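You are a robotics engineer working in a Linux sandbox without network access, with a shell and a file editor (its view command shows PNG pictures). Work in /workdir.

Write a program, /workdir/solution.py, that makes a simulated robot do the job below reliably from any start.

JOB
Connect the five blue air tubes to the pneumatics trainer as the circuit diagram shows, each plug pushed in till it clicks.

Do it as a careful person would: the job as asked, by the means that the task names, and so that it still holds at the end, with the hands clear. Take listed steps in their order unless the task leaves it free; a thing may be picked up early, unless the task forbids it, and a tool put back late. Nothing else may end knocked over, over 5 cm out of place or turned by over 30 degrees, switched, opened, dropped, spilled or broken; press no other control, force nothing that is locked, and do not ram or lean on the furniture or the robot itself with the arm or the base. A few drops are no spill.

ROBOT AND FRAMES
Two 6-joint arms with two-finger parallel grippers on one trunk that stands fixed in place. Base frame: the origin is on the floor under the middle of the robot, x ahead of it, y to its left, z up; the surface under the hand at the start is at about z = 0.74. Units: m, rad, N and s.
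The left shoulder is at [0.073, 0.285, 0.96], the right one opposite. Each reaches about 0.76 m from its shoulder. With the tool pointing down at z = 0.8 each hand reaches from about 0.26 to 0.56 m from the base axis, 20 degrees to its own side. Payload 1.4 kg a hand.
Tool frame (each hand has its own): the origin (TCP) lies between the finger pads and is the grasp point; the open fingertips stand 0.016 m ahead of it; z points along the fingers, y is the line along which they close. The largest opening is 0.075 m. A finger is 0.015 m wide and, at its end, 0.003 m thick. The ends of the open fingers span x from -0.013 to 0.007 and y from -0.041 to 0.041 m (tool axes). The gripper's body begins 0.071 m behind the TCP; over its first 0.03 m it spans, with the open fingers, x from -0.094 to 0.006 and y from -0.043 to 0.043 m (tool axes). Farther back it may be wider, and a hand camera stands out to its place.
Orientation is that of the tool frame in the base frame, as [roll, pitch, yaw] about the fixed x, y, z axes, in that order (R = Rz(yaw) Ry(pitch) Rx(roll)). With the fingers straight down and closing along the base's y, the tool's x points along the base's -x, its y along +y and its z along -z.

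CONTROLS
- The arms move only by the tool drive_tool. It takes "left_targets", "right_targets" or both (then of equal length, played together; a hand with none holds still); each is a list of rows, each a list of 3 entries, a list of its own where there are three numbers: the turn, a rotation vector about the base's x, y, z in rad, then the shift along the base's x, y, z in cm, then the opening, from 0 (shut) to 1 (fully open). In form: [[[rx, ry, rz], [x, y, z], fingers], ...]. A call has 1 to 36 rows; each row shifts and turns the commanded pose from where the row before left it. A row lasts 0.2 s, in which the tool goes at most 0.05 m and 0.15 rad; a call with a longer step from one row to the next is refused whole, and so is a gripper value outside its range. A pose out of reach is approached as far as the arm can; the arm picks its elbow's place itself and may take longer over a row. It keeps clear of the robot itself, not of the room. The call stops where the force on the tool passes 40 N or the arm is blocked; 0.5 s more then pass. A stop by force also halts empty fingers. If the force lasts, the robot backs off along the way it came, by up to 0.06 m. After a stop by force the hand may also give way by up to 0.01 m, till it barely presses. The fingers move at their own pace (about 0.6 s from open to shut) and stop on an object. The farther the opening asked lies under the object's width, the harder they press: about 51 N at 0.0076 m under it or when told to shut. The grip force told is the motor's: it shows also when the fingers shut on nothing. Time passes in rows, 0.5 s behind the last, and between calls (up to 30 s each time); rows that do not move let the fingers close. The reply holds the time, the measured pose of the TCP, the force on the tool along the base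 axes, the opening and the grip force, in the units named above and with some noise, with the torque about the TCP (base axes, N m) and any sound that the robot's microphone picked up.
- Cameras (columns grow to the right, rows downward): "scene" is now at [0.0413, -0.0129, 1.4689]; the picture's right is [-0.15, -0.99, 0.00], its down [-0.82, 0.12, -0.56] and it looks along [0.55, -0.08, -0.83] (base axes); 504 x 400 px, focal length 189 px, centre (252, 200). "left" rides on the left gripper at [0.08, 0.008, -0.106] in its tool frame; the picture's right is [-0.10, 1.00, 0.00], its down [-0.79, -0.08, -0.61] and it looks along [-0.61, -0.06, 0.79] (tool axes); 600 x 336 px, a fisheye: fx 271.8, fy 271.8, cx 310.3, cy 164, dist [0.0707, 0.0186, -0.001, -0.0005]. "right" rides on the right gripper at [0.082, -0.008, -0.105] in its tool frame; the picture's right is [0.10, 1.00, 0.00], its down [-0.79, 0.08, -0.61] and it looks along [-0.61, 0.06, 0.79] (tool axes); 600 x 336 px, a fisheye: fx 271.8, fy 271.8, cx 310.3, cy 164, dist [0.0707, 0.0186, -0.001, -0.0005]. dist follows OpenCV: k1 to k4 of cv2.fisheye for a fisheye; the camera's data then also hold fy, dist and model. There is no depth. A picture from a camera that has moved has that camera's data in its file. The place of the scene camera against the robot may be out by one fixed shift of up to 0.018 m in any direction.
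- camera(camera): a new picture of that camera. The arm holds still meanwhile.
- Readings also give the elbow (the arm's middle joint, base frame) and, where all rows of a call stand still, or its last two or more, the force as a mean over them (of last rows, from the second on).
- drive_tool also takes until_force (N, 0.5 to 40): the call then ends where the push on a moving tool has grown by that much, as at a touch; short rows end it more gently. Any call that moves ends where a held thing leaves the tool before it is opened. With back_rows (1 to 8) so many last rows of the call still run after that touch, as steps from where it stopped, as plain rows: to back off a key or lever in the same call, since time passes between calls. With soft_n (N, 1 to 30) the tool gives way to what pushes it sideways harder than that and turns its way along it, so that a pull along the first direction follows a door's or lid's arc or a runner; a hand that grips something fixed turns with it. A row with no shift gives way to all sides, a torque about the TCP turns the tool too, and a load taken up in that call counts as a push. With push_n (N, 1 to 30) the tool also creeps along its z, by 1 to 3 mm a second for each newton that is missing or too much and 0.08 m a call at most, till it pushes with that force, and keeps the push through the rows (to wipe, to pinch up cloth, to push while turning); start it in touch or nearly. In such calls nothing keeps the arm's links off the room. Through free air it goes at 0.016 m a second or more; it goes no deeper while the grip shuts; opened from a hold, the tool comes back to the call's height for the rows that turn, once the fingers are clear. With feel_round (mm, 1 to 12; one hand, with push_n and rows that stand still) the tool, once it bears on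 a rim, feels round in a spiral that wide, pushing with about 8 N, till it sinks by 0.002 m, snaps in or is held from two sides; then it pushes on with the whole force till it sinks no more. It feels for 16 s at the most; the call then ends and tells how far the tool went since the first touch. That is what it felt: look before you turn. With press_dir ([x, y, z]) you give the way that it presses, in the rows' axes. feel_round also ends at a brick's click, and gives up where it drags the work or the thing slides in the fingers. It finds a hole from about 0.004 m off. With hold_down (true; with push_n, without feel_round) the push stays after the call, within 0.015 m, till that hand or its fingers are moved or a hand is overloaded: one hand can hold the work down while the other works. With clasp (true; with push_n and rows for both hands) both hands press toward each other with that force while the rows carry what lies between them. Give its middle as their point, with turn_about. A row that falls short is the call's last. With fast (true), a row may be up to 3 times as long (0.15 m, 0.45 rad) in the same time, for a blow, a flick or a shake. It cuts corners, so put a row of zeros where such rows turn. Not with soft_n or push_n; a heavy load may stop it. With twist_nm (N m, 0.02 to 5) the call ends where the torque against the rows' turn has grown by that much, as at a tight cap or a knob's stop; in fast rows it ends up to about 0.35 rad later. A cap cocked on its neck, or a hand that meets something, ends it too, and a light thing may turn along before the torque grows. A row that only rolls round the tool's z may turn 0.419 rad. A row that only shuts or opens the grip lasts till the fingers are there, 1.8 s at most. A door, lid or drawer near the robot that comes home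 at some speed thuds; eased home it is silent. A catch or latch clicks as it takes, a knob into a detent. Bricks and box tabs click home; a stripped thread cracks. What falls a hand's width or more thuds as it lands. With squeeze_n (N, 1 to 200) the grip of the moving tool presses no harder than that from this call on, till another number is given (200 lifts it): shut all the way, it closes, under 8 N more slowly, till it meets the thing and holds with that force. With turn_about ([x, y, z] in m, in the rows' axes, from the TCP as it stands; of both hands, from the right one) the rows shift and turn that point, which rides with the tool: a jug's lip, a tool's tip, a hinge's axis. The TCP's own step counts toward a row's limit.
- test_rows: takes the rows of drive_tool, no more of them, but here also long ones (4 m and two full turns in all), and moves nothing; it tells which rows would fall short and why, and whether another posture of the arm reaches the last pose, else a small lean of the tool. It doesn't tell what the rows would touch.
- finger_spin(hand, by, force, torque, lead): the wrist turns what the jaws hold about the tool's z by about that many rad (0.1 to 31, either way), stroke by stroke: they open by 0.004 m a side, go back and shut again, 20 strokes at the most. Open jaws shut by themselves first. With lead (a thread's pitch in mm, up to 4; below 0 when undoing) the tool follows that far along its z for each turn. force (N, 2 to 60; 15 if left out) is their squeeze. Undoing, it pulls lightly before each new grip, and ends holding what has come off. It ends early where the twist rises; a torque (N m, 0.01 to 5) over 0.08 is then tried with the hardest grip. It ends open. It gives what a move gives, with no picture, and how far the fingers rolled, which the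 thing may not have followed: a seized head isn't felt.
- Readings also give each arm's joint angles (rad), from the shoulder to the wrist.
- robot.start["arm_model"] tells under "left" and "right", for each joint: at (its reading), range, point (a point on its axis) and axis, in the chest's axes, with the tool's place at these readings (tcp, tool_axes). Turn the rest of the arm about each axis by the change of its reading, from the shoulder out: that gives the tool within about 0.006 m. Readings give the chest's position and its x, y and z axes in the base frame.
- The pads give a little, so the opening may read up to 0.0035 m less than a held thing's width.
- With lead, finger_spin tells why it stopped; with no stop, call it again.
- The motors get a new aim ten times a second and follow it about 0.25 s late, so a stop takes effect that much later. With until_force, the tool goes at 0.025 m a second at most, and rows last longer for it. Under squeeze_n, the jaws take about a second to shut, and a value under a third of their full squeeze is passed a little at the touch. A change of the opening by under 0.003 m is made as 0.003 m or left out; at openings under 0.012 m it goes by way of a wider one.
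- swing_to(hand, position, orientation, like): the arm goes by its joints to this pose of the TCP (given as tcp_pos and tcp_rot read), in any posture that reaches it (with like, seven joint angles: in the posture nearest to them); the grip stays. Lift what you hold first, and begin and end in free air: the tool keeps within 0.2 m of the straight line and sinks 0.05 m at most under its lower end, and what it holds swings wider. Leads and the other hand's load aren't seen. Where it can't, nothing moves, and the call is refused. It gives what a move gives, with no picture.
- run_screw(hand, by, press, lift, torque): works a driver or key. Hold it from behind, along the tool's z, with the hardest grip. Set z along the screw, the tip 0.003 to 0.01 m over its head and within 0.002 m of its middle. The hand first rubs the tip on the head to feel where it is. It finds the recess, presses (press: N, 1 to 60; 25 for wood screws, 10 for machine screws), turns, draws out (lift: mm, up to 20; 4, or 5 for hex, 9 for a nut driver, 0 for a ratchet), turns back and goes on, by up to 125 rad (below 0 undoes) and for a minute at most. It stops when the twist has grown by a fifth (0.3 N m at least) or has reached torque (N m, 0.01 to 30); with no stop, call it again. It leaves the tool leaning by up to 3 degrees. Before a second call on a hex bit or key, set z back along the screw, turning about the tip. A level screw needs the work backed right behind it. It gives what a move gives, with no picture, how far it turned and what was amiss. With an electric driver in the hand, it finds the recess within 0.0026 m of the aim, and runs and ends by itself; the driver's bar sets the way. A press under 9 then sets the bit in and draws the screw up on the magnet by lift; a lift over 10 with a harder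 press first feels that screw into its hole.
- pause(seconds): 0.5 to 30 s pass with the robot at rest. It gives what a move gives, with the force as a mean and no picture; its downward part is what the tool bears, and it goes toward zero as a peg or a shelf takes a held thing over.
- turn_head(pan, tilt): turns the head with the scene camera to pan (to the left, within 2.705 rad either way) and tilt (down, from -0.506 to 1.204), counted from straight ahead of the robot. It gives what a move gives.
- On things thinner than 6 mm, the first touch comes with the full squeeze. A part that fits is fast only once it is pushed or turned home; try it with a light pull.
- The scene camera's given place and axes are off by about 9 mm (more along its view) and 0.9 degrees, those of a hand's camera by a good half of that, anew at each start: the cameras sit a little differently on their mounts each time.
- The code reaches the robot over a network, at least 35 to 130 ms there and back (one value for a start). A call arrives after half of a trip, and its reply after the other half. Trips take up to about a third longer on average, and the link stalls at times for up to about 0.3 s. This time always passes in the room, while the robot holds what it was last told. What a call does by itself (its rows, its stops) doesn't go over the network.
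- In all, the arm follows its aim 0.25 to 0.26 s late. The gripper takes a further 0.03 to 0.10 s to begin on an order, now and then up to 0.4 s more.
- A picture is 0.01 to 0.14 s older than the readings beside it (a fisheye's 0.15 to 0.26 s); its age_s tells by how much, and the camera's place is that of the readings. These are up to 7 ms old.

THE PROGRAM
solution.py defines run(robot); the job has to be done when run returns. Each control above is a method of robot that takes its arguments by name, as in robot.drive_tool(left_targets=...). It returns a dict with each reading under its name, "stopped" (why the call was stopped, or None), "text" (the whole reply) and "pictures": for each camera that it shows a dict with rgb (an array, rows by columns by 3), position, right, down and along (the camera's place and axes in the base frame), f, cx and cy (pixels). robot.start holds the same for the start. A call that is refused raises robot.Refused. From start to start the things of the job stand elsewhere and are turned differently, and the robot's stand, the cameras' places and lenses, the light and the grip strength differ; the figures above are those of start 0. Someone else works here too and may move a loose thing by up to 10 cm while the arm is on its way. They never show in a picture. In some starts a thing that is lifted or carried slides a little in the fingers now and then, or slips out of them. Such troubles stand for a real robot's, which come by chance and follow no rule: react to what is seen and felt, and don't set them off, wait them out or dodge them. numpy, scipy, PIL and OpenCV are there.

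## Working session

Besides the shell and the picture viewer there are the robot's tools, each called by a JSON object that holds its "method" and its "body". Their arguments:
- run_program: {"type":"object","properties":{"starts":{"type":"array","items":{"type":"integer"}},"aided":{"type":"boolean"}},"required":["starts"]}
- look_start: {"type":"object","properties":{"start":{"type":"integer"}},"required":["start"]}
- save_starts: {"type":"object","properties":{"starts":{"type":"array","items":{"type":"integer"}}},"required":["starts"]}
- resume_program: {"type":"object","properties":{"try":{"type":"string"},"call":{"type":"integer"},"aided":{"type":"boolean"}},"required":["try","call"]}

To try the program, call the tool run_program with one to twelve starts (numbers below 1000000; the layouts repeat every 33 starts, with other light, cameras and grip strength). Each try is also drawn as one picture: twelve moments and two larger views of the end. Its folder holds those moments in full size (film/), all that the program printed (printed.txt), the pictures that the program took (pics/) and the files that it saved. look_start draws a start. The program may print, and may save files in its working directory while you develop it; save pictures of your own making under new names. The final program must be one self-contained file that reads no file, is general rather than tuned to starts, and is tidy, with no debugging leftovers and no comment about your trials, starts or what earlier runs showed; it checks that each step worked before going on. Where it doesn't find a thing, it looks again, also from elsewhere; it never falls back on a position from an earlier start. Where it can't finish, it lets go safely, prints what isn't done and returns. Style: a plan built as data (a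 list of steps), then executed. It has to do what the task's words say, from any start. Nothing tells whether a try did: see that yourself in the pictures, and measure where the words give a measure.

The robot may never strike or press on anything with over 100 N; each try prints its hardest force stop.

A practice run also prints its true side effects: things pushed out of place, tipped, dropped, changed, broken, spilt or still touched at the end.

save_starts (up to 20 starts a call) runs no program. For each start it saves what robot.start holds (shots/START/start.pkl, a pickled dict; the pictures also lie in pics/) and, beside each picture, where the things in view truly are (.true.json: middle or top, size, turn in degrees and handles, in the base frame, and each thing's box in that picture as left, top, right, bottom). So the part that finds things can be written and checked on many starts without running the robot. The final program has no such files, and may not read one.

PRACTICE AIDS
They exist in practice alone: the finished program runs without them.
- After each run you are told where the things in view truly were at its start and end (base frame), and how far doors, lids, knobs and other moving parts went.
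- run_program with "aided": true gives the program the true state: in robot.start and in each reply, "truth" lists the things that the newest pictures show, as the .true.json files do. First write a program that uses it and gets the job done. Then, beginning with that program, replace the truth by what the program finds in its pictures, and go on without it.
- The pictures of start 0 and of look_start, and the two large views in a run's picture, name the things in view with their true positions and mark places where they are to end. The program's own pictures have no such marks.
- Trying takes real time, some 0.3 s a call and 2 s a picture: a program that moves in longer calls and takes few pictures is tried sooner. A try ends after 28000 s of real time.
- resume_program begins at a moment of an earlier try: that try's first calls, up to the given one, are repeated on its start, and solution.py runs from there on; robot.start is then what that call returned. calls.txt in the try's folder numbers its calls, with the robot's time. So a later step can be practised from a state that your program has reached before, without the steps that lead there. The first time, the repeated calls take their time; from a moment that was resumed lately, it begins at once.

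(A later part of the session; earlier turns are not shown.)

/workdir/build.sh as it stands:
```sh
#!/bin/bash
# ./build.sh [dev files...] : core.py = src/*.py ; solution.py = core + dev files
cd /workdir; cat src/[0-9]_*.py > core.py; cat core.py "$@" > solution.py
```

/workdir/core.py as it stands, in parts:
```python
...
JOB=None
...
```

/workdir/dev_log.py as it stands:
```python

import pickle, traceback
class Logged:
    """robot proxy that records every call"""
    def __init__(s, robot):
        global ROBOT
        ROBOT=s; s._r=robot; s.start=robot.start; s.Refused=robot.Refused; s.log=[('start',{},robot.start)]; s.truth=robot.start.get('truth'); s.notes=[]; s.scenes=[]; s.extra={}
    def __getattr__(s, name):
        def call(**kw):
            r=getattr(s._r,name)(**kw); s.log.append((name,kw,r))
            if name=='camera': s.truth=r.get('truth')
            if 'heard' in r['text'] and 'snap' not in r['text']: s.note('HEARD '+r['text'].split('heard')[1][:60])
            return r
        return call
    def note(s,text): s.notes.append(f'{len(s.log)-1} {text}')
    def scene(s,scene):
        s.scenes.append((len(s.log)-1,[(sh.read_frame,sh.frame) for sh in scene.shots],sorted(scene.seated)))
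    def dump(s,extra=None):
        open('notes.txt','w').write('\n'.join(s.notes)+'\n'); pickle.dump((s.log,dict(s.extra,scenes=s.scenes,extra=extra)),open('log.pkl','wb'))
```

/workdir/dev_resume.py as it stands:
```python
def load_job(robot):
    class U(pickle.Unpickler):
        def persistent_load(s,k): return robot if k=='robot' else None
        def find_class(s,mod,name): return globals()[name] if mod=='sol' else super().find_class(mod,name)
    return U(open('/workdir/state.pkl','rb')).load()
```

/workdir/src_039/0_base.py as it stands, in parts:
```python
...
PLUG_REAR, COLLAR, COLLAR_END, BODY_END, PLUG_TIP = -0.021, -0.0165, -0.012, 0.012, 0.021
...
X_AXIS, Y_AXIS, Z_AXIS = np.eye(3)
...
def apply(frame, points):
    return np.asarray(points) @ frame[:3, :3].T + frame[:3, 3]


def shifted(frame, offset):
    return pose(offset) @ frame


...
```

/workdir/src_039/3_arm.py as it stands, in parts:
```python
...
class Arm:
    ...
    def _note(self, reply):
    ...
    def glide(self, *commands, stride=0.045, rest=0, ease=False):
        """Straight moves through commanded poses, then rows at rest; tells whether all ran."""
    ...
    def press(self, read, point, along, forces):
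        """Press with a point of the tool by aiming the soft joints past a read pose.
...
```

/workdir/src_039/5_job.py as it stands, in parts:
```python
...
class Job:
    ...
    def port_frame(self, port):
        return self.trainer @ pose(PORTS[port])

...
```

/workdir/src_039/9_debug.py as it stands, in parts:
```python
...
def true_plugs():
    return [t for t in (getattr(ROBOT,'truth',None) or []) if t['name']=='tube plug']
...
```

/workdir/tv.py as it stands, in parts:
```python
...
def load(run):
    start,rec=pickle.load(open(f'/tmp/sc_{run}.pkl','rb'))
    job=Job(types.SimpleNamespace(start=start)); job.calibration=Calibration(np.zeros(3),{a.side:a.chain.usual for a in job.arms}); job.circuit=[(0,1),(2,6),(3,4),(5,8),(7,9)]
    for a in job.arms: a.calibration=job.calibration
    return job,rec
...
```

View /workdir/v/a.png

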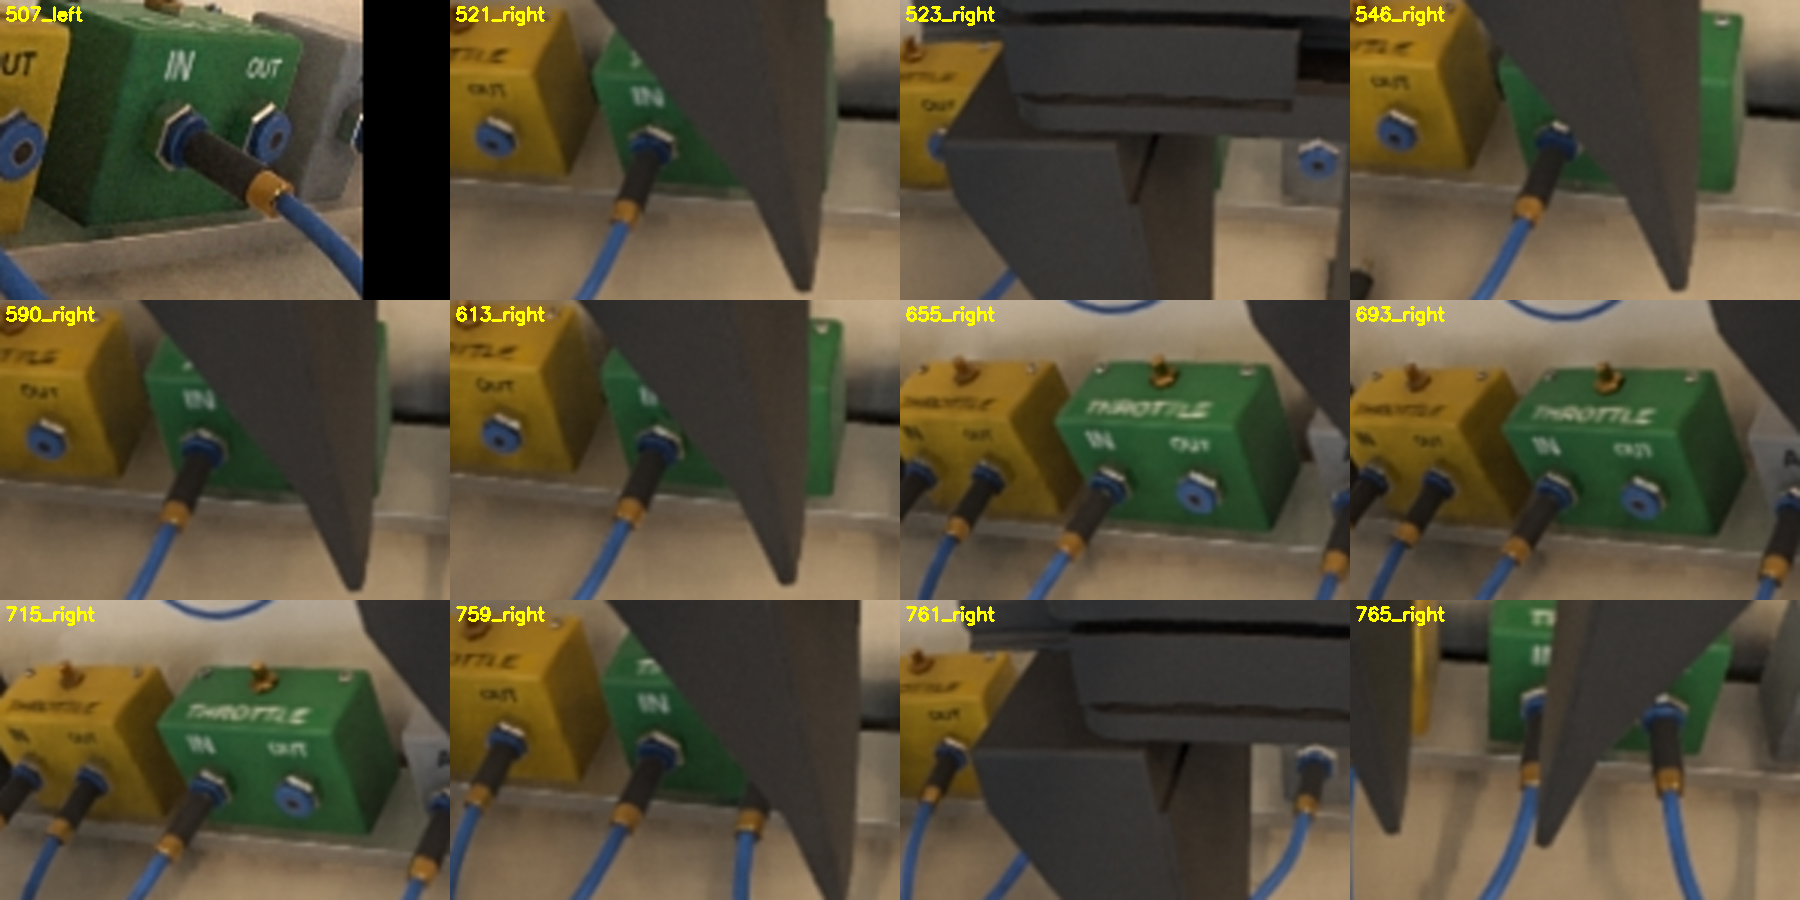

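```bash
cd /workdir && export OMP_NUM_THREADS=1 OPENBLAS_NUM_THREADS=1; awk '$1>=55 && $1<=125' runs/031_start111/notes.txt | grep -vE "lag|approach" | cut -c1-150; echo; grep -vE "lag|approach" runs/034_start111/notes.txt | cut -c1-150; cat > t49.py <<'EOF'
import pickle,sys,numpy as np
run,a,b=sys.argv[1],int(sys.argv[2]),int(sys.argv[3])
log,ex=pickle.load(open(f'runs/{run}/log.pkl','rb'))
for i in range(a,min(b+1,len(log))):
    n,k,r=log[i]
    if n=='drive_tool':
        s='left' if 'left_targets' in k else 'right'; rows=k[s+'_targets']
        print(i,s[0],len(rows),'d',np.round(np.sum([x[1] for x in rows],0),1),'pos',r[s+'_tcp_pos'],'F',r[s+'_ft_force'],r[s+'_opening'],r['stopped'],r['text'].split('heard')[1][:30] if 'heard' in r['text'] else '')
    elif n=='camera': print(i,'cam',[t['centre'] for t in r.get('truth',[]) if t['name']=='tube plug' and t['centre'][2]>0.77])
EOF
python3 t49.py 031_start111 68 81;  python3 t49.py 029_start37 170 182; python3 t49.py 024_start19 256 268; python3 t49.py 023_start25 506 518
```

```text
59 held 0.0102 [-1.7 -0.4 -0.4 -1.8 -8.8 -8. ] [ -1.8  -0.4   0.1  -1.8 -10.   -8. ] [0.862 0.875 0.974]
64 held 0.0102 [-1.8 -0.4 -1.3 -1.1  0.1  2. ] [-2.8 -0.4 -1.7 -1.1 -2.2  2. ] [0.608 0.886 0.963]
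67 probe [-0.029 -0.014 -0.   ] [ 3.5 -0.2  2.1] 0.5927
68 pulse 22 [ 5.2 -0.1  1.8] False
69 stopped left stopped in row 9 (left hand): the arm was blocked; the commanded pose is now the measured one
69 pulse 26 [4.2 0.3 1.5] False
71 resync [ 17.8  -0.2   3.    3.6 -72.9  -1.3]
72 resync [ 17.4  -0.1   3.5   3.5 -69.9  -1.3]
73 resync [ 16.5   0.1   3.7   1.5 -63.   -0.4]
74 resync [ 15.8   0.9   4.1   3.1 -59.9   0.7]
75 resync [ 15.3   1.1   4.6   1.8 -67.    1.6]
76 stopped left stopped in row 6 (left hand): the held thing left the tool; the commanded pose is now the measured one
76 TROUBLE the left hand does not get where it should
87 options [('l', 0, 0.304, 0.0), ('l', 1, 0.193, 0.1), ('l', 0, 0.088, 5.0), ('l', 0, 0.034, 6.1), ('l', 1, 0.005, 6.5)]
87 GRASP [0, 1] left 0 [-0.014 -0.001  0.046] -0.0283 0.45 -0.01 0.03 0.003 None
89 refit [ 0.6  0.7 -1.8] 0.6185 [0.62  0.622 0.995] [-1.  -0.6 -3.3 -0.4 -0.9  1. ]
92 at grasp [-0.7 -0.9  0.7  0.5  1.5 -2.6]
93 closed 0.0104 [-0.9 -0.4  0.3  1.4  1.5 -1.2]
95 TROUBLE the tube is caught
107 options [('l', 0, 0.305, 0.0), ('l', 1, 0.196, 0.1), ('l', 0, 0.088, 5.0), ('l', 0, 0.034, 6.0), ('l', 1, 0.004, 6.4)]
107 GRASP [0, 1] left 0 [-0.04   0.     0.006] 0.019 0.45 -0.01 0.03 0.0001 None
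109 refit [ 0.026 -0.287 -0.079] 0.6112 [0.76  0.733 1.   ] [-3.1 -0.4 -1.7  0.4 -1.2  0. ]
112 at grasp [-0.  -0.6  0.3 -0.4 -0.1  2.4]
113 closed 0.0102 [ 0.9 -0.5  0.5  1.5  0.1  3.2]
121 held 0.0102 [-2.1 -0.6 -0.5 -0.8 -8.6 -8. ] [-2.1 -0.6 -0.1 -0.8 -8.9 -8. ] [0.967 0.887 0.989]

8 options [('l', 0, 0.304, 0.0), ('l', 1, 0.192, 0.1), ('l', 0, 0.088, 5.0), ('l', 0, 0.034, 6.1), ('l', 1, 0.004, 6.6)]
8 GRASP [0, 1] left 0 [-0.014 -0.001  0.046] -0.0293 0.45 -0.01 0.03 0.0032 None
10 refit [ 0.7  0.6 -2.6] 0.6355 [0.674 0.688 0.997] [-0.9 -0.8 -3.3 -1.  -1.3  1. ]
13 at grasp [-0.9 -0.3  0.9 -0.9 -0.9 -1.7]
14 closed 0.0104 [ 0.4  0.2  0.9 -0.8 -0.9 -1.7]
15 pulse 22 [3.5 0.4 0.9] True
27 certainty 38.1799
27 partner ok [ -30.2 -111.7  -36.9] -17.0634
27 options [('l', 1, 0.192, 0.0)]
27 GRASP [0, 1] left 1 [-0.042 -0.113  0.004] -0.2978 0.45 -0.01 0.03 0.0 None
29 refit [-0.3 -0.2  1. ] 0.6527 [0.715 0.727 0.998] [-0.4 -1.2 -3.2 -0.2 -0.4  0. ]
32 at grasp [-0.9  0.5  1.9  3.8 -0.4  4. ]
33 closed 0.0102 [ 2.1 -0.1  3.7  4.2 -5.6  2.9]
41 held 0.0106 [-0.2 -0.5 -1.   0.4 -8.6 -8. ] [-0.4 -0.5 -0.4  0.4 -8.8 -8. ] [0.94  0.889 0.934]
46 held 0.0106 [-1.  -0.8 -2.1  0.   0.4  1. ] [-1.2 -0.8 -2.5  0.  -1.7  1. ] [0.284 0.977 0.98 ]
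51 probe [-0.032 -0.015  0.003] [ 4.5 -0.5  0.7] 0.8632
52 pulse 22 [ 7.5 -0.7  0.6] True
68 l 11 d [ 0.6 -0.   0.2] pos [0.5137, 0.3026, 0.8079] F [-6.9, -0.4, 1.8] 0.0102 None 
69 l 13 d [ 0.5 -0.   0.2] pos [0.5127, 0.303, 0.8076] F [0.0, -0.2, -3.1] 0.0102 stopped in row 9 (left hand): the arm was blocked; the commanded pose is now the measured one 
70 l 3 d [-2.3 -0.   0. ] pos [0.511, 0.3031, 0.8072] F [8.0, 0.1, -5.8] 0.0102 None 
71 l 4 d [ 0.3  0.  -0.4] pos [0.5109, 0.3028, 0.8071] F [2.6, 0.3, -5.3] 0.0102 None 
72 l 4 d [-1.  0.  0.] pos [0.5105, 0.3029, 0.8076] F [6.7, 0.9, -8.2] 0.0102 None 
73 l 4 d [-0.9  0.   0. ] pos [0.5096, 0.3031, 0.8078] F [9.7, -0.1, -9.2] 0.0102 None 
74 l 4 d [-0.9  0.   0. ] pos [0.5089, 0.3039, 0.8082] F [12.5, 0.3, -10.9] 0.0102 None 
75 l 4 d [-0.8  0.  -0. ] pos [0.5084, 0.3041, 0.8087] F [14.1, 0.3, -11.9] 0.0102 None 
76 l 10 d [ 0.8  2.1 -3.5] pos [0.4401, 0.318, 0.8138] F [-0.6, -0.2, -1.9] 0.0 stopped in row 6 (left hand): the held thing left the tool; the commanded pose is now the measured one 
77 l 2 d [0. 0. 0.] pos [0.4397, 0.318, 0.8134] F [-0.1, -0.1, -0.4] 0.0 None 
78 l 2 d [0. 0. 0.] pos [0.4396, 0.3178, 0.8135] F [0.4, 0.1, 0.0] 0.024 None 
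79 l 3 d [-1.7  0.5  4.7] pos [0.4218, 0.3207, 0.8573] F [2.5, 0.6, -1.0] 0.024 None 
80 l 7 d [-0.5  1.2  4.8] pos [0.4195, 0.3336, 0.9091] F [-1.3, 0.2, -0.9] 0.024 None 
81 cam [[0.526, 0.305, 0.785]]
170 l 2 d [ 2.5 -0.1 -0.3] pos [0.421, 0.1099, 0.8093] F [-3.1, 1.8, -0.3] 0.0106 None 
171 l 5 d [ 2.3  0.  -1.1] pos [0.444, 0.1098, 0.7981] F [-0.2, 0.3, 0.8] 0.0106 None 
172 cam [[0.479, 0.355, 0.784], [0.479, 0.275, 0.784], [0.479, 0.185, 0.784], [0.454, 0.111, 0.786]]
173 l 1 d [ 0.2  0.3 -0.1] pos [0.4462, 0.1123, 0.7969] F [-1.4, 0.4, 0.9] 0.0106 None 
174 l 4 d [ 1. -0.  0.] pos [0.457, 0.112, 0.7976] F [-3.5, 2.5, -0.1] 0.0106 None 
175 l 4 d [ 3.5 -0.4  1.9] pos [0.4619, 0.1123, 0.7983] F [-2.5, -1.9, -2.2] 0.0106 None 
176 l 11 d [0.7 0.  0.1] pos [0.4685, 0.1124, 0.7975] F [-1.1, -1.5, 0.4] 0.0106 None : snap
177 l 3 d [-3.1  0.3 -2. ] pos [0.467, 0.1115, 0.7972] F [0.1, -1.1, 2.4] 0.0106 None 
178 l 2 d [0. 0. 0.] pos [0.4674, 0.1115, 0.7968] F [0.8, -0.5, -0.3] 0.0234 None 
179 l 3 d [-2.5  0.   4.3] pos [0.4445, 0.1124, 0.8391] F [1.6, 0.6, -1.2] 0.0234 None 
180 l 1 d [ 0.1 -0.   2. ] pos [0.4422, 0.1138, 0.8558] F [-0.8, 1.4, -0.8] 0.0234 None 
181 l 7 d [-7.7  7.2  4.7] pos [0.3669, 0.1842, 0.9042] F [1.0, -0.7, 0.0] 0.0234 None 
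182 cam [[0.479, 0.355, 0.784], [0.479, 0.275, 0.784], [0.479, 0.185, 0.784], [0.477, 0.112, 0.785]]
256 r 2 d [ 0.9 -0.7  2. ] pos [0.3199, -0.3616, 0.8669] F [-0.9, 0.7, -2.4] 0.0053 None 
257 r 2 d [-0.   0.1 -0. ] pos [0.3223, -0.3615, 0.8677] F [1.3, -1.2, -0.3] 0.0053 None 
258 r 2 d [-0.   0.1 -0. ] pos [0.3251, -0.3613, 0.8676] F [4.4, -0.1, -1.4] 0.0053 None 
259 r 2 d [-0.6  0.6 -2.7] pos [0.3181, -0.3569, 0.8435] F [0.4, -1.0, 0.3] 0.0053 None 
260 r 2 d [-0.6  0.6 -2.7] pos [0.3109, -0.3518, 0.8164] F [-0.3, -0.6, 1.3] 0.0053 None 
261 r 2 d [-0.6  0.6 -2.7] pos [0.3073, -0.346, 0.7886] F [-1.3, 0.3, 1.5] 0.0053 None 
262 r 2 d [-0.6  0.6 -2.7] pos [0.306, -0.3426, 0.7617] F [3.3, -1.0, 0.1] 0.0053 None 
263 r 2 d [ 0.9 -0.5  0.5] pos [0.3082, -0.3433, 0.7633] F [-2.2, 0.0, 0.2] 0.0053 None 
264 r 2 d [0. 0. 0.] pos [0.3085, -0.3443, 0.7636] F [0.3, -0.3, -0.7] 0.0241 None 
265 r 3 d [ 0.2 -0.1  5.2] pos [0.3111, -0.3452, 0.8157] F [0.0, -0.2, -1.2] 0.0241 None 
266 r 2 d [ 0.3 -0.1  4.6] pos [0.3128, -0.3456, 0.8604] F [-1.0, 0.3, -0.3] 0.0241 None 
267 r 14 d [ 5.8 -7.7  5.1] pos [0.3699, -0.4234, 0.912] F [-2.0, -0.1, 0.0] 0.0241 None 
268 cam [[0.479, 0.205, 0.784], [0.479, 0.125, 0.785], [0.479, 0.035, 0.785], [0.479, -0.037, 0.785], [0.479, 0.079, 0.785], [0.479, -0.152, 0.785], [0.477, -0.392, 0.786], [0.479, -0.083, 0.785], [0.479, -0.268, 0.785]]
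506 r 2 d [-1.   2.9 -0. ] pos [0.4112, -0.1494, 0.7652] F [-0.6, -0.1, 0.1] 0.0052 None 
507 r 2 d [-1.   2.9 -0. ] pos [0.4029, -0.1197, 0.7672] F [1.9, 0.4, -0.3] 0.0052 None 
508 r 2 d [-1.   2.9 -0. ] pos [0.3933, -0.0911, 0.7667] F [2.6, 1.1, -1.4] 0.0052 None 
509 r 2 d [-1.   2.9 -0. ] pos [0.3842, -0.0625, 0.7666] F [3.2, 1.0, -0.6] 0.0052 None 
510 r 2 d [-1.   2.9 -0. ] pos [0.3785, -0.0348, 0.7664] F [-0.9, -3.0, 0.6] 0.0052 None 
511 r 2 d [-1.   2.9 -0. ] pos [0.3756, -0.0133, 0.7677] F [1.5, -3.3, 1.0] 0.0052 None 
512 r 2 d [-1.   2.9 -0. ] pos [0.3728, 0.0036, 0.7701] F [8.4, -1.9, 0.8] 0.0055 None 
513 r 3 d [ 1.5 -2.3  0.2] pos [0.3717, -0.0056, 0.7663] F [-2.0, -6.4, 2.6] 0.0052 None 
514 r 2 d [0. 0. 0.] pos [0.3697, -0.0043, 0.7655] F [1.5, -0.2, -0.8] 0.0244 None 
515 r 3 d [-0.8 -0.7  4.5] pos [0.3587, -0.0061, 0.807] F [1.9, 1.2, -1.1] 0.0244 None 
516 r 2 d [-0.6 -0.3  4.5] pos [0.3512, -0.0071, 0.8512] F [-0.9, -1.6, -1.3] 0.0244 None 
517 r 10 d [ 5.8 -8.7  5. ] pos [0.4078, -0.0929, 0.9033] F [1.1, 0.1, -0.4] 0.0244 None 
518 cam [[0.529, 0.355, 0.785], [0.529, 0.275, 0.784], [0.528, 0.184, 0.784], [0.528, 0.112, 0.785], [0.529, 0.23, 0.785], [0.528, -0.002, 0.785], [0.527, -0.117, 0.784]]
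```

```bash
cd /workdir && cat dev_resume.py dev_x1.py; grep -m2 -n "pulse" runs/032_start115/notes.txt; sed -n 1,148p src/2_plugs.py
```

```text
def load_job(robot):
    class U(pickle.Unpickler):
        def persistent_load(s,k): return robot if k=='robot' else None
        def find_class(s,mod,name): return globals()[name] if mod=='sol' else super().find_class(mod,name)
    return U(open('/workdir/state.pkl','rb')).load()

def run(robot):
    global JOB
    robot=Logged(robot); job,loc=load_job(robot); JOB=job; job.tilts={}
    for s in job.calibration.sightings:
        if not hasattr(s,'camera'): s.camera=s.shot; s.slack=Calibration.USUAL_SLACK
    for a in job.arms: a._note(robot.start) if 'left_tcp_pos' in robot.start else None
    try:
        for step in connecting_steps(job)[:N_STEPS]+leaving_steps(job): execute(step,robot)
        robot.camera(camera='scene')
    except Exception: debug(traceback.format_exc()); print(traceback.format_exc()[-200:])
    finally: print('calls',len(robot.log),job.seated); robot.dump(JOB.calibration.values)
N_STEPS=1; ATTEMPTS=7
25:76 pulse 22 [ 4.6 -0.2 -0.1] False
27:77 pulse 26 [ 7.  -0.5 -0.9] True
# ---------------------------------------------------------------- plugs and tubes

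DARK, BRASS, BLUE, SEEN = range(4)
LOOSE, HANGING, RIGID = range(3)
TRACE_STEP, LENGTH_SPREAD = 0.006, 0.004
SINGLE_COST = 25


def gripper_mask(shot, camera_in_tool, gap):
    """Which pixels the hand's own fingers and body leave free."""
    finger = np.array([[0.006, 0, 0.016], [-0.005, 0, 0.016], [-0.024, 0, -0.01], [-0.046, 0, -0.035],
                       [-0.046, 0, -0.07], [0.006, 0, -0.07], [0.006, 0.003, 0.016],
                       [0.006, 0.006, -0.01], [0.006, 0.025, -0.06], [0.006, 0.025, -0.07]])
    body = list(itertools.product([0.006], np.linspace(-0.062, 0.062, 9), [-0.054, -0.12]))
    hidden = np.zeros(shot.rgb.shape[:2], np.uint8)
    for part in ((finger + [0, gap / 2, 0]) * [1, -1, 1], finger + [0, gap / 2, 0], body):
        cv2.fillConvexPoly(hidden, cv2.convexHull(np.int32(shot.pixels(part, camera_in_tool))), 1)
    return cv2.dilate(hidden, np.ones((7, 7), np.uint8)) == 0


def colour_layers(shot, table, free):
    """How dark, brassy and blue each pixel is against the table, and whether it is seen."""
    probes = plane_grid(table, (-0.28, -0.02), (-0.7, 0.1), 0.01)
    usable = shot.sample(free.astype(np.float32), probes) > 0.99
    samples = shot.sample(shot.rgb, probes[usable]) if usable.sum() > 20 else shot.rgb[free]
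    ratio = shot.rgb / (np.median(samples, 0) + 1)
    warmth = (ratio[..., 0] - ratio[..., 2]) / (ratio.mean(-1) + 0.1)
    light = ratio.max(-1)
    around = cv2.morphologyEx(blurred(light, 1.5), cv2.MORPH_CLOSE, np.ones((41, 41), np.uint8))
    dark = (0.85 - light / np.clip(around, 0.55, 1.3)) / 0.5
    layers = np.dstack([dark, (warmth - 0.08) / 0.5, (-warmth - 0.08) / 0.75, free])
    return np.clip(layers, 0, 1).astype(np.float32)


def side_spots(places, radius, colour):
    return [(place, radius, side * np.pi / 2, side, 0, colour) for place in places for side in (-1, 1)]


def arc_spots(place, radius, forward, colour, angles=(-0.7, -0.25, 0.25, 0.7)):
    return [(place, radius, angle, 0, forward, colour) for angle in angles]


# Spots on a plug's colour edges: place along the axis, radius, angle from the side
# that faces the camera, the edge's outward direction (sideways, forward), colour inside.
LYING_EDGES = np.array(side_spots(np.linspace(-0.009, 0.009, 4), PLUG_RADIUS, DARK)
                       + arc_spots(BODY_END, PLUG_RADIUS, 1, DARK)
                       + arc_spots(COLLAR_END, PLUG_RADIUS, -1, DARK)
                       + side_spots((-0.015, -0.019), COLLAR_RADIUS, BRASS)
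                       + arc_spots(COLLAR_END, COLLAR_RADIUS, 1, BRASS)
                       + arc_spots(PLUG_REAR, TUBE_RADIUS, -1, BRASS, (-0.4, 0.4))
                       + side_spots((-0.026, -0.031, -0.036), TUBE_RADIUS, BLUE)
                       + arc_spots(PLUG_REAR, TUBE_RADIUS, 1, BLUE, (-0.4, 0.4)))
HELD_EDGES = np.array(arc_spots(BODY_END, PLUG_RADIUS, 1, DARK, (-0.6, -0.45, -0.3, 0.3, 0.45, 0.6))
                      + arc_spots(COLLAR_END, COLLAR_RADIUS, 1, BRASS, np.linspace(-0.6, 0.6, 6))
                      + side_spots((-0.025,), TUBE_RADIUS, BLUE)
                      + arc_spots(PLUG_REAR, TUBE_RADIUS, 1, BLUE, np.linspace(-0.7, 0.7, 6)))


def edge_contrasts(shot, edges, centres, axes, reach):
    """Contrast and visibility of each edge spot for plugs at the given places.

    The colour is sampled `reach` pixels to either side of the edge.
    """
    place, radius, angle, sideways, forward, colour = edges.T
    sight = centres - shot.frame[:3, 3]
    width = np.minimum(reach * np.linalg.norm(sight, axis=1) / shot.focal[0], 0.003)
    across = unit(np.cross(axes, sight))
    basis = np.stack([axes, np.cross(axes, across), across, unit(np.cross(sight, across))], axis=1)
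    spots = np.column_stack([place, radius * np.cos(angle), radius * np.sin(angle), 0 * place])
    normals = np.column_stack([0 * place, 0 * place, sideways, forward])
    spots, normals = centres[:, None] + spots @ basis, width[:, None, None] * (normals @ basis)
    inner, outer = shot.sample(shot.layers, np.array([spots - normals, spots + normals]))
    seen = inner[..., SEEN] * outer[..., SEEN]
    return (inner - outer)[:, np.arange(len(colour)), colour.astype(int)] * seen, seen


def plug_scores(shots, candidates, reach, edges=LYING_EDGES):
    """How well plugs (x, y, z, yaw, pitch) match in each of their three colours."""
    centres, axes = candidates[:, :3], direction(candidates[:, 3], candidates[:, 4])
    contrast, seen = np.sum([edge_contrasts(shot, edges, centres, axes, reach) for shot in shots], 0)
    groups = np.eye(3)[edges[:, 5].astype(int)]
    return contrast @ groups / np.maximum(seen @ groups, groups.sum(0))


def best_near(merit, start, spread, rounds=9, count=150):
    """Cross-entropy search; `merit` gets candidates and how far the search has come."""
    random = np.random.default_rng(0)
    mean, covariance = np.array(start, float), np.diag(np.square(spread))
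    for stage in np.linspace(0, 1, rounds):
        candidates = np.vstack([mean, random.multivariate_normal(mean, covariance, count)])
        elite = candidates[np.argsort(-merit(candidates, stage))[:count // 8]]
        covariance = 0.2 * covariance + 0.8 * (elite - mean).T @ (elite - mean) / len(elite)
        mean = elite.mean(0)
    return mean


@dataclass(eq=False)
class Plug:
    centre: np.ndarray
    yaw: float
    pitch: float
    score: float = 0.0

    @property
    def axis(self):
        return direction(self.yaw, self.pitch)

    @property
    def frame(self):
        """x along the plug, y level."""
        return pose(self.centre, rotation(self.yaw * Z_AXIS) @ rotation(-self.pitch * Y_AXIS))

    def at(self, places):
        return self.centre + np.multiply.outer(places, self.axis)


def fit_plug(shots, plug, table_z):
    """The plug's place refined by the pictures; lying flat on the table is a little preferred."""
    def merit(candidates, stage):
        lowest = candidates[:, 2] - 0.012 * abs(np.sin(candidates[:, 4])) - table_z - PLUG_RADIUS
        return (plug_scores(shots, candidates, 2.6 - 1.4 * stage) @ [0.5, 0.3, 0.2]
                - 3 * abs(lowest) - 0.05 * abs(candidates[:, 4]))

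    best = best_near(merit, np.r_[plug.centre, plug.yaw, plug.pitch], [0.003, 0.003, 0.003, 0.12, 0.12])
    return Plug(best[:3], wrapped(best[3]), best[4], plug_scores(shots, best[None], 1.8).min())


def fit_held_plug(shot, expected, weights):
    """The plug between the fingers: it can only have slid or tipped in their plane.

    A picture hardly shows moves along its line of sight, so these are kept small.
    Returns the plug's frame and the scores of its three colours.
    """
    yaw, pitch = np.arctan2(expected[1, 0], expected[0, 0]), np.arcsin(expected[2, 0])
    sight = unit(expected[:3, 3] - shot.frame[:3, 3]) @ expected[:3, [0, 2]]

    def placed(moves):
        centres = expected[:3, 3] + moves[:, :2] @ expected[:3, [0, 2]].T
        return np.column_stack([centres, np.full(len(moves), yaw), pitch + moves[:, 2]])

    def merit(moves, stage):
        surprise = np.log1p(np.square(moves / [0.002, 0.002, 0.06]).sum(1)) + (moves[:, :2] @ sight / 0.004) ** 2
        return plug_scores([shot], placed(moves), 5 - 3.5 * stage, HELD_EDGES) @ weights - 0.03 * surprise

    move = best_near(merit, np.zeros(3), [0.004, 0.004, 0.15], count=400)
    return (expected @ pose([move[0], 0, move[1]], rotation(-move[2] * Y_AXIS)),
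            plug_scores([shot], placed(move[None]), 2.5, HELD_EDGES)[0])
```

```bash
cd /workdir && export OMP_NUM_THREADS=1 OPENBLAS_NUM_THREADS=1; python3 mkstate.py 032_start115 77 && cat > dev_x4.py <<'EOF'
def run(robot):
    global JOB
    robot=Logged(robot); job,loc=load_job(robot); JOB=job
    for a in job.arms: a._note(robot.start)
    arm=job.busy; held,port=loc['held'],loc['port']; along=job.port_frame(port)[:3,0]; tip=apply(held,PLUG_TIP*X_AXIS)
    def tell(what,c):
        r=robot.camera(camera=arm.side); p=job.port_frame(port)[:3,3]
        t=min(true_plugs(),key=lambda t:np.linalg.norm(t['centre']-p))
        print(what,'plug',t['centre'],t['yaw'],'tcp',round(arm.read[0,3],4),'snap' if arm.clicks>c else '',arm.gap,robot.log[-2][2]['stopped'] and robot.log[-2][2]['stopped'][30:70], robot.log[-2][2]['text'].split('heard')[1][:20] if 'heard' in robot.log[-2][2]['text'] else '')
    try:
        tell('start',arm.clicks)
        for f in (6,9,12,15,18,21):
            arm.glide(arm.read,stride=0.02,rest=1)
            c=arm.clicks; arm.press(arm.read,tip,along,[0,-f,-f,-f,0]); tell(f'pull {f}',c)
            if not arm.holds_plug: break
            for g in (12,22):
                arm.glide(arm.read,stride=0.02,rest=1)
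                c=arm.clicks; arm.press(shifted(arm.read,0.003*along),tip,along,[5,g,g,g,5]); tell(f'  push {g}',c)
    except Exception: print(traceback.format_exc()[-400:])
    finally: robot.dump(JOB.calibration.values)
EOF
./build.sh dev_log.py dev_resume.py dev_x4.py
```

```text
calls 78
377413 {1}
```

{"method": "resume_program", "body": {"try": "032_start115", "call": 77, "aided": true}}

```text
start 115: the program crashed; ended at 106 s after 0 calls; force stops 0; side effects: air tube b is still touched; picture: runs/040_start115/film.png
truly, at the start (base frame, m): blue air tube middle [0.349, 0.405, 0.744]; tube plug middle [0.462, 0.42, 0.746], turned -104.0 degrees; tube plug middle [0.442, 0.339, 0.746], turned -104.0 degrees; blue air tube middle [0.32, 0.268, 0.744]; tube plug middle [0.432, 0.25, 0.746], turned -121.0 degrees; tube plug middle [0.389, 0.178, 0.746], turned -121.0 degrees; blue air tube middle [0.316, 0.074, 0.744]; tube plug middle [0.425, 0.109, 0.746], turned -94.0 degrees; tube plug middle [0.419, 0.025, 0.746], turned -94.0 degrees; blue air tube middle [0.333, -0.031, 0.744]; tube plug middle [0.447, -0.036, 0.746], turned -114.0 degrees; tube plug middle [0.413, -0.113, 0.746], turned -114.0 degrees; blue air tube middle [0.323, -0.293, 0.744]; tube plug middle [0.411, -0.22, 0.746], turned -72.0 degrees; tube plug middle [0.437, -0.3, 0.746], turned -72.0 degrees; circuit diagram middle [0.657, 0.009, 0.873], turned -89.0 degrees
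truly, at the end (base frame, m): blue air tube middle [0.352, 0.311, 0.76]; tube plug middle [0.417, 0.417, 0.746], turned -56.0 degrees; tube plug middle [0.479, 0.275, 0.785], turned -90.0 degrees; blue air tube middle [0.32, 0.268, 0.744]; tube plug middle [0.432, 0.25, 0.746], turned -121.0 degrees; tube plug middle [0.389, 0.178, 0.746], turned -121.0 degrees; blue air tube middle [0.316, 0.074, 0.744]; tube plug middle [0.425, 0.109, 0.746], turned -94.0 degrees; tube plug middle [0.419, 0.025, 0.746], turned -94.0 degrees; blue air tube middle [0.333, -0.031, 0.744]; tube plug middle [0.447, -0.036, 0.746], turned -114.0 degrees; tube plug middle [0.413, -0.113, 0.746], turned -114.0 degrees; blue air tube middle [0.323, -0.293, 0.744]; tube plug middle [0.411, -0.22, 0.746], turned -72.0 degrees; tube plug middle [0.437, -0.3, 0.746], turned -72.0 degrees; circuit diagram middle [0.657, 0.009, 0.873], turned -89.0 degrees
Traceback (most recent call last):
  File "solution.py", line 1928, in run
    arm=job.busy; held,port=loc['held'],loc['port']; along=job.port_frame(port)[:3,0]; tip=apply(held,PLUG_TIP*X_AXIS)
                            ~~~^^^^^^^^
KeyError: 'held'
```

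```bash
cd /workdir && export OMP_NUM_THREADS=1 OPENBLAS_NUM_THREADS=1; python3 mkstate.py 032_start115 76 && sed -i "s/        tell('start',arm.clicks)/        tell('start',arm.clicks); c=arm.clicks; arm.press(shifted(arm.read,0.003*along),tip,along,[5,26,26,26,5]); tell('first',c)/; s/robot.log\[-2\]\[2\]\['stopped'\] and robot.log\[-2\]\[2\]\['stopped'\]\[30:70\]/str(robot.log[-2][2].get('stopped'))[:70]/; s/if 'heard' in robot.log\[-2\]\[2\]\['text'\]/if 'heard' in robot.log[-2][2].get('text','')/" dev_x4.py && ./build.sh dev_log.py dev_resume.py dev_x4.py
```

```text
calls 77
377586 set()
```

{"method": "resume_program", "body": {"try": "032_start115", "call": 76, "aided": true}}

```text
start 115: the program ran to its end; ended at 170 s after 57 calls; force stops 2, the hardest at 40 N; side effects: air tube b is still touched; picture: runs/041_start115/film.png
truly, at the start (base frame, m): blue air tube middle [0.349, 0.405, 0.744]; tube plug middle [0.462, 0.42, 0.746], turned -104.0 degrees; tube plug middle [0.442, 0.339, 0.746], turned -104.0 degrees; blue air tube middle [0.32, 0.268, 0.744]; tube plug middle [0.432, 0.25, 0.746], turned -121.0 degrees; tube plug middle [0.389, 0.178, 0.746], turned -121.0 degrees; blue air tube middle [0.316, 0.074, 0.744]; tube plug middle [0.425, 0.109, 0.746], turned -94.0 degrees; tube plug middle [0.419, 0.025, 0.746], turned -94.0 degrees; blue air tube middle [0.333, -0.031, 0.744]; tube plug middle [0.447, -0.036, 0.746], turned -114.0 degrees; tube plug middle [0.413, -0.113, 0.746], turned -114.0 degrees; blue air tube middle [0.323, -0.293, 0.744]; tube plug middle [0.411, -0.22, 0.746], turned -72.0 degrees; tube plug middle [0.437, -0.3, 0.746], turned -72.0 degrees; circuit diagram middle [0.657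, 0.009, 0.873], turned -89.0 degrees
truly, at the end (base frame, m): blue air tube middle [0.352, 0.32, 0.754]; tube plug middle [0.425, 0.417, 0.746], turned -62.0 degrees; tube plug middle [0.476, 0.283, 0.768], turned -88.0 degrees; blue air tube middle [0.301, 0.252, 0.744]; tube plug middle [0.41, 0.244, 0.746], turned -116.0 degrees; tube plug middle [0.388, 0.179, 0.746], turned -111.0 degrees; blue air tube middle [0.316, 0.074, 0.744]; tube plug middle [0.425, 0.109, 0.746], turned -94.0 degrees; tube plug middle [0.419, 0.025, 0.746], turned -94.0 degrees; blue air tube middle [0.333, -0.031, 0.744]; tube plug middle [0.447, -0.036, 0.746], turned -114.0 degrees; tube plug middle [0.413, -0.113, 0.746], turned -114.0 degrees; blue air tube middle [0.323, -0.293, 0.744]; tube plug middle [0.411, -0.22, 0.746], turned -72.0 degrees; tube plug middle [0.437, -0.3, 0.746], turned -72.0 degrees; circuit diagram middle [0.657, 0.009, 0.873], turned -89.0 degrees
start plug [0.475, 0.275, 0.785] -90.0 tcp 0.4662  0.0103 None 
first plug [0.479, 0.275, 0.785] -90.0 tcp 0.4687 snap 0.0103 stopped in row 9 (left hand): the arm was blocked; the commanded pose  : snap
stops so far:
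pull 6 plug [0.479, 0.275, 0.785] -90.0 tcp 0.4695  0.0103 None 
  push 12 plug [0.479, 0.275, 0.785] -90.0 tcp 0.4711  0.0103 None 
  push 22 plug [0.479, 0.275, 0.785] -90.0 tcp 0.469  0.0103 stopped in row 8 (left hand): the arm was blocked; the commanded pose  
pull 9 plug [0.479, 0.275, 0.785] -90.0 tcp 0.4696  0.0103 None 
  push 12 plug [0.479, 0.275, 0.785] -90.0 tcp 0.4711  0.0103 None 
  push 22 plug [0.479, 0.275, 0.786] -90.0 tcp 0.469  0.0103 stopped in row 9 (left hand): the arm was blocked; the commanded pose  
pull 12 plug [0.478, 0.275, 0.786] -90.0 tcp 0.469  0.0103 None 
  push 12 plug [0.479, 0.275, 0.786] -89.0 tcp 0.4711  0.0103 None 
  push 22 plug [0.478, 0.275, 0.786] -89.0 tcp 0.4694  0.0103 stopped in row 8 (left hand): the arm was blocked; the commanded pose  
pull 15 plug [0.469, 0.276, 0.78] -89.0 tcp 0.4615  0.0103 None : pop
stops so far: 
  push 12 plug [0.469, 0.277, 0.779] -89.0 tcp 0.4628  0.0103 None 
  push 22 plug [0.465, 0.277, 0.779] -88.0 tcp 0.4492  0.0103 stopped in row 9 (left hand): the arm was blocked; the commanded pose  
pull 18 plug [0.474, 0.279, 0.777] -88.0 tcp 0.4654  0.0103 None 
  push 12 plug [0.482, 0.281, 0.773] -88.0 tcp 0.4747  0.0103 None 
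  push 22 plug [0.475, 0.281, 0.771] -88.0 tcp 0.4596  0.0103 stopped in row 8 (left hand): the force on the tool passed its limit a 
pull 21 plug [0.48, 0.284, 0.769] -87.0 tcp 0.4721  0.0103 None 
  push 12 plug [0.48, 0.283, 0.769] -88.0 tcp 0.4738  0.0103 None 
  push 22 plug [0.472, 0.283, 0.767] -88.0 tcp 0.4547  0.0103 stopped in row 7 (left hand): the force on the tool passed its limit a
```

```bash
cd /workdir && export OMP_NUM_THREADS=1 OPENBLAS_NUM_THREADS=1; grep -H HEARD runs/*/notes.txt | cut -c1-90 | head -40; python3 - <<'EOF'
import pickle,glob,re,collections
C=collections.Counter()
for f in sorted(glob.glob('/workdir/runs/0[2-4]*/log.pkl')):
    log,ex=pickle.load(open(f,'rb'))
    for i,(n,k,r) in enumerate(log):
        m=re.search('heard.*',r.get('text',''))
        if m:
            C[m.group(0)]+=1
            if m.group(0)!='heard: snap': print(f.split('/')[3],i,n,m.group(0))
print(C)
log,ex=pickle.load(open('/workdir/runs/041_start115/log.pkl','rb'))
for n,k,r in log:
    if 'pop' in r.get('text',''): print(r['text']); print([x for x in r if x not in('pictures',)])
EOF
```

```text
runs/022_start0/notes.txt:266 HEARD : thud
runs/041_start115/notes.txt:32 HEARD : pop
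022_start0 266 drive_tool heard: thud
041_start115 32 drive_tool heard: pop
Counter({'heard: snap': 413, 'heard: thud': 1, 'heard: pop': 1})
clock: 140.6
left_tcp_pos: [0.4615, 0.2781, 0.7904]
left_tcp_rot: [-3.065, 0.353, -3.061]
left_ft_force: [-3.4, -1.0, -1.8]
left_moment: [-0.01, -0.01, -0.03]
left_opening: 0.0103
left_grip_force: 54.1
left_joint angles: [0.028, 0.553, 0.0, 1.915, 0.316, 1.532, 0.101]
left_elbow: [0.219, 0.296, 1.1852]
right_tcp_pos: [0.2704, -0.426, 1.0]
right_tcp_rot: [3.135, 0.073, 3.117]
right_ft_force: [0.3, -0.4, 0.5]
right_moment: [-0.01, -0.01, 0.02]
right_opening: 0.075
right_grip_force: 0.0
right_joint angles: [-0.485, -0.009, 0.0, 1.745, 1.342, 1.532, -0.461]
right_elbow: [0.0761, -0.308, 1.224]
left joints allow a turn about the tool's z of: [2.269, -1.92]
chest position: [0.0001, -0.0001, 0.9601]
chest axes: [[1.0, 0.0, 0.0], [0.0, 1.0, 0.0], [0.0, 0.0, 1.0]]
head pan, tilt: [-0.002, 0.948]
heard: pop
stops so far: 4
['stopped', 'text', 'clock', 'left_tcp_pos', 'left_tcp_rot', 'left_ft_force', 'left_moment', 'left_opening', 'left_grip_force', 'left_joint angles', 'left_elbow', 'right_tcp_pos', 'right_tcp_rot', 'right_ft_force', 'right_moment', 'right_opening', 'right_grip_force', 'right_joint angles', 'right_elbow', "left joints allow a turn about the tool's z of", 'chest position', 'chest axes', 'head pan, tilt', 'heard', 'stops so far', 'truth']
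```

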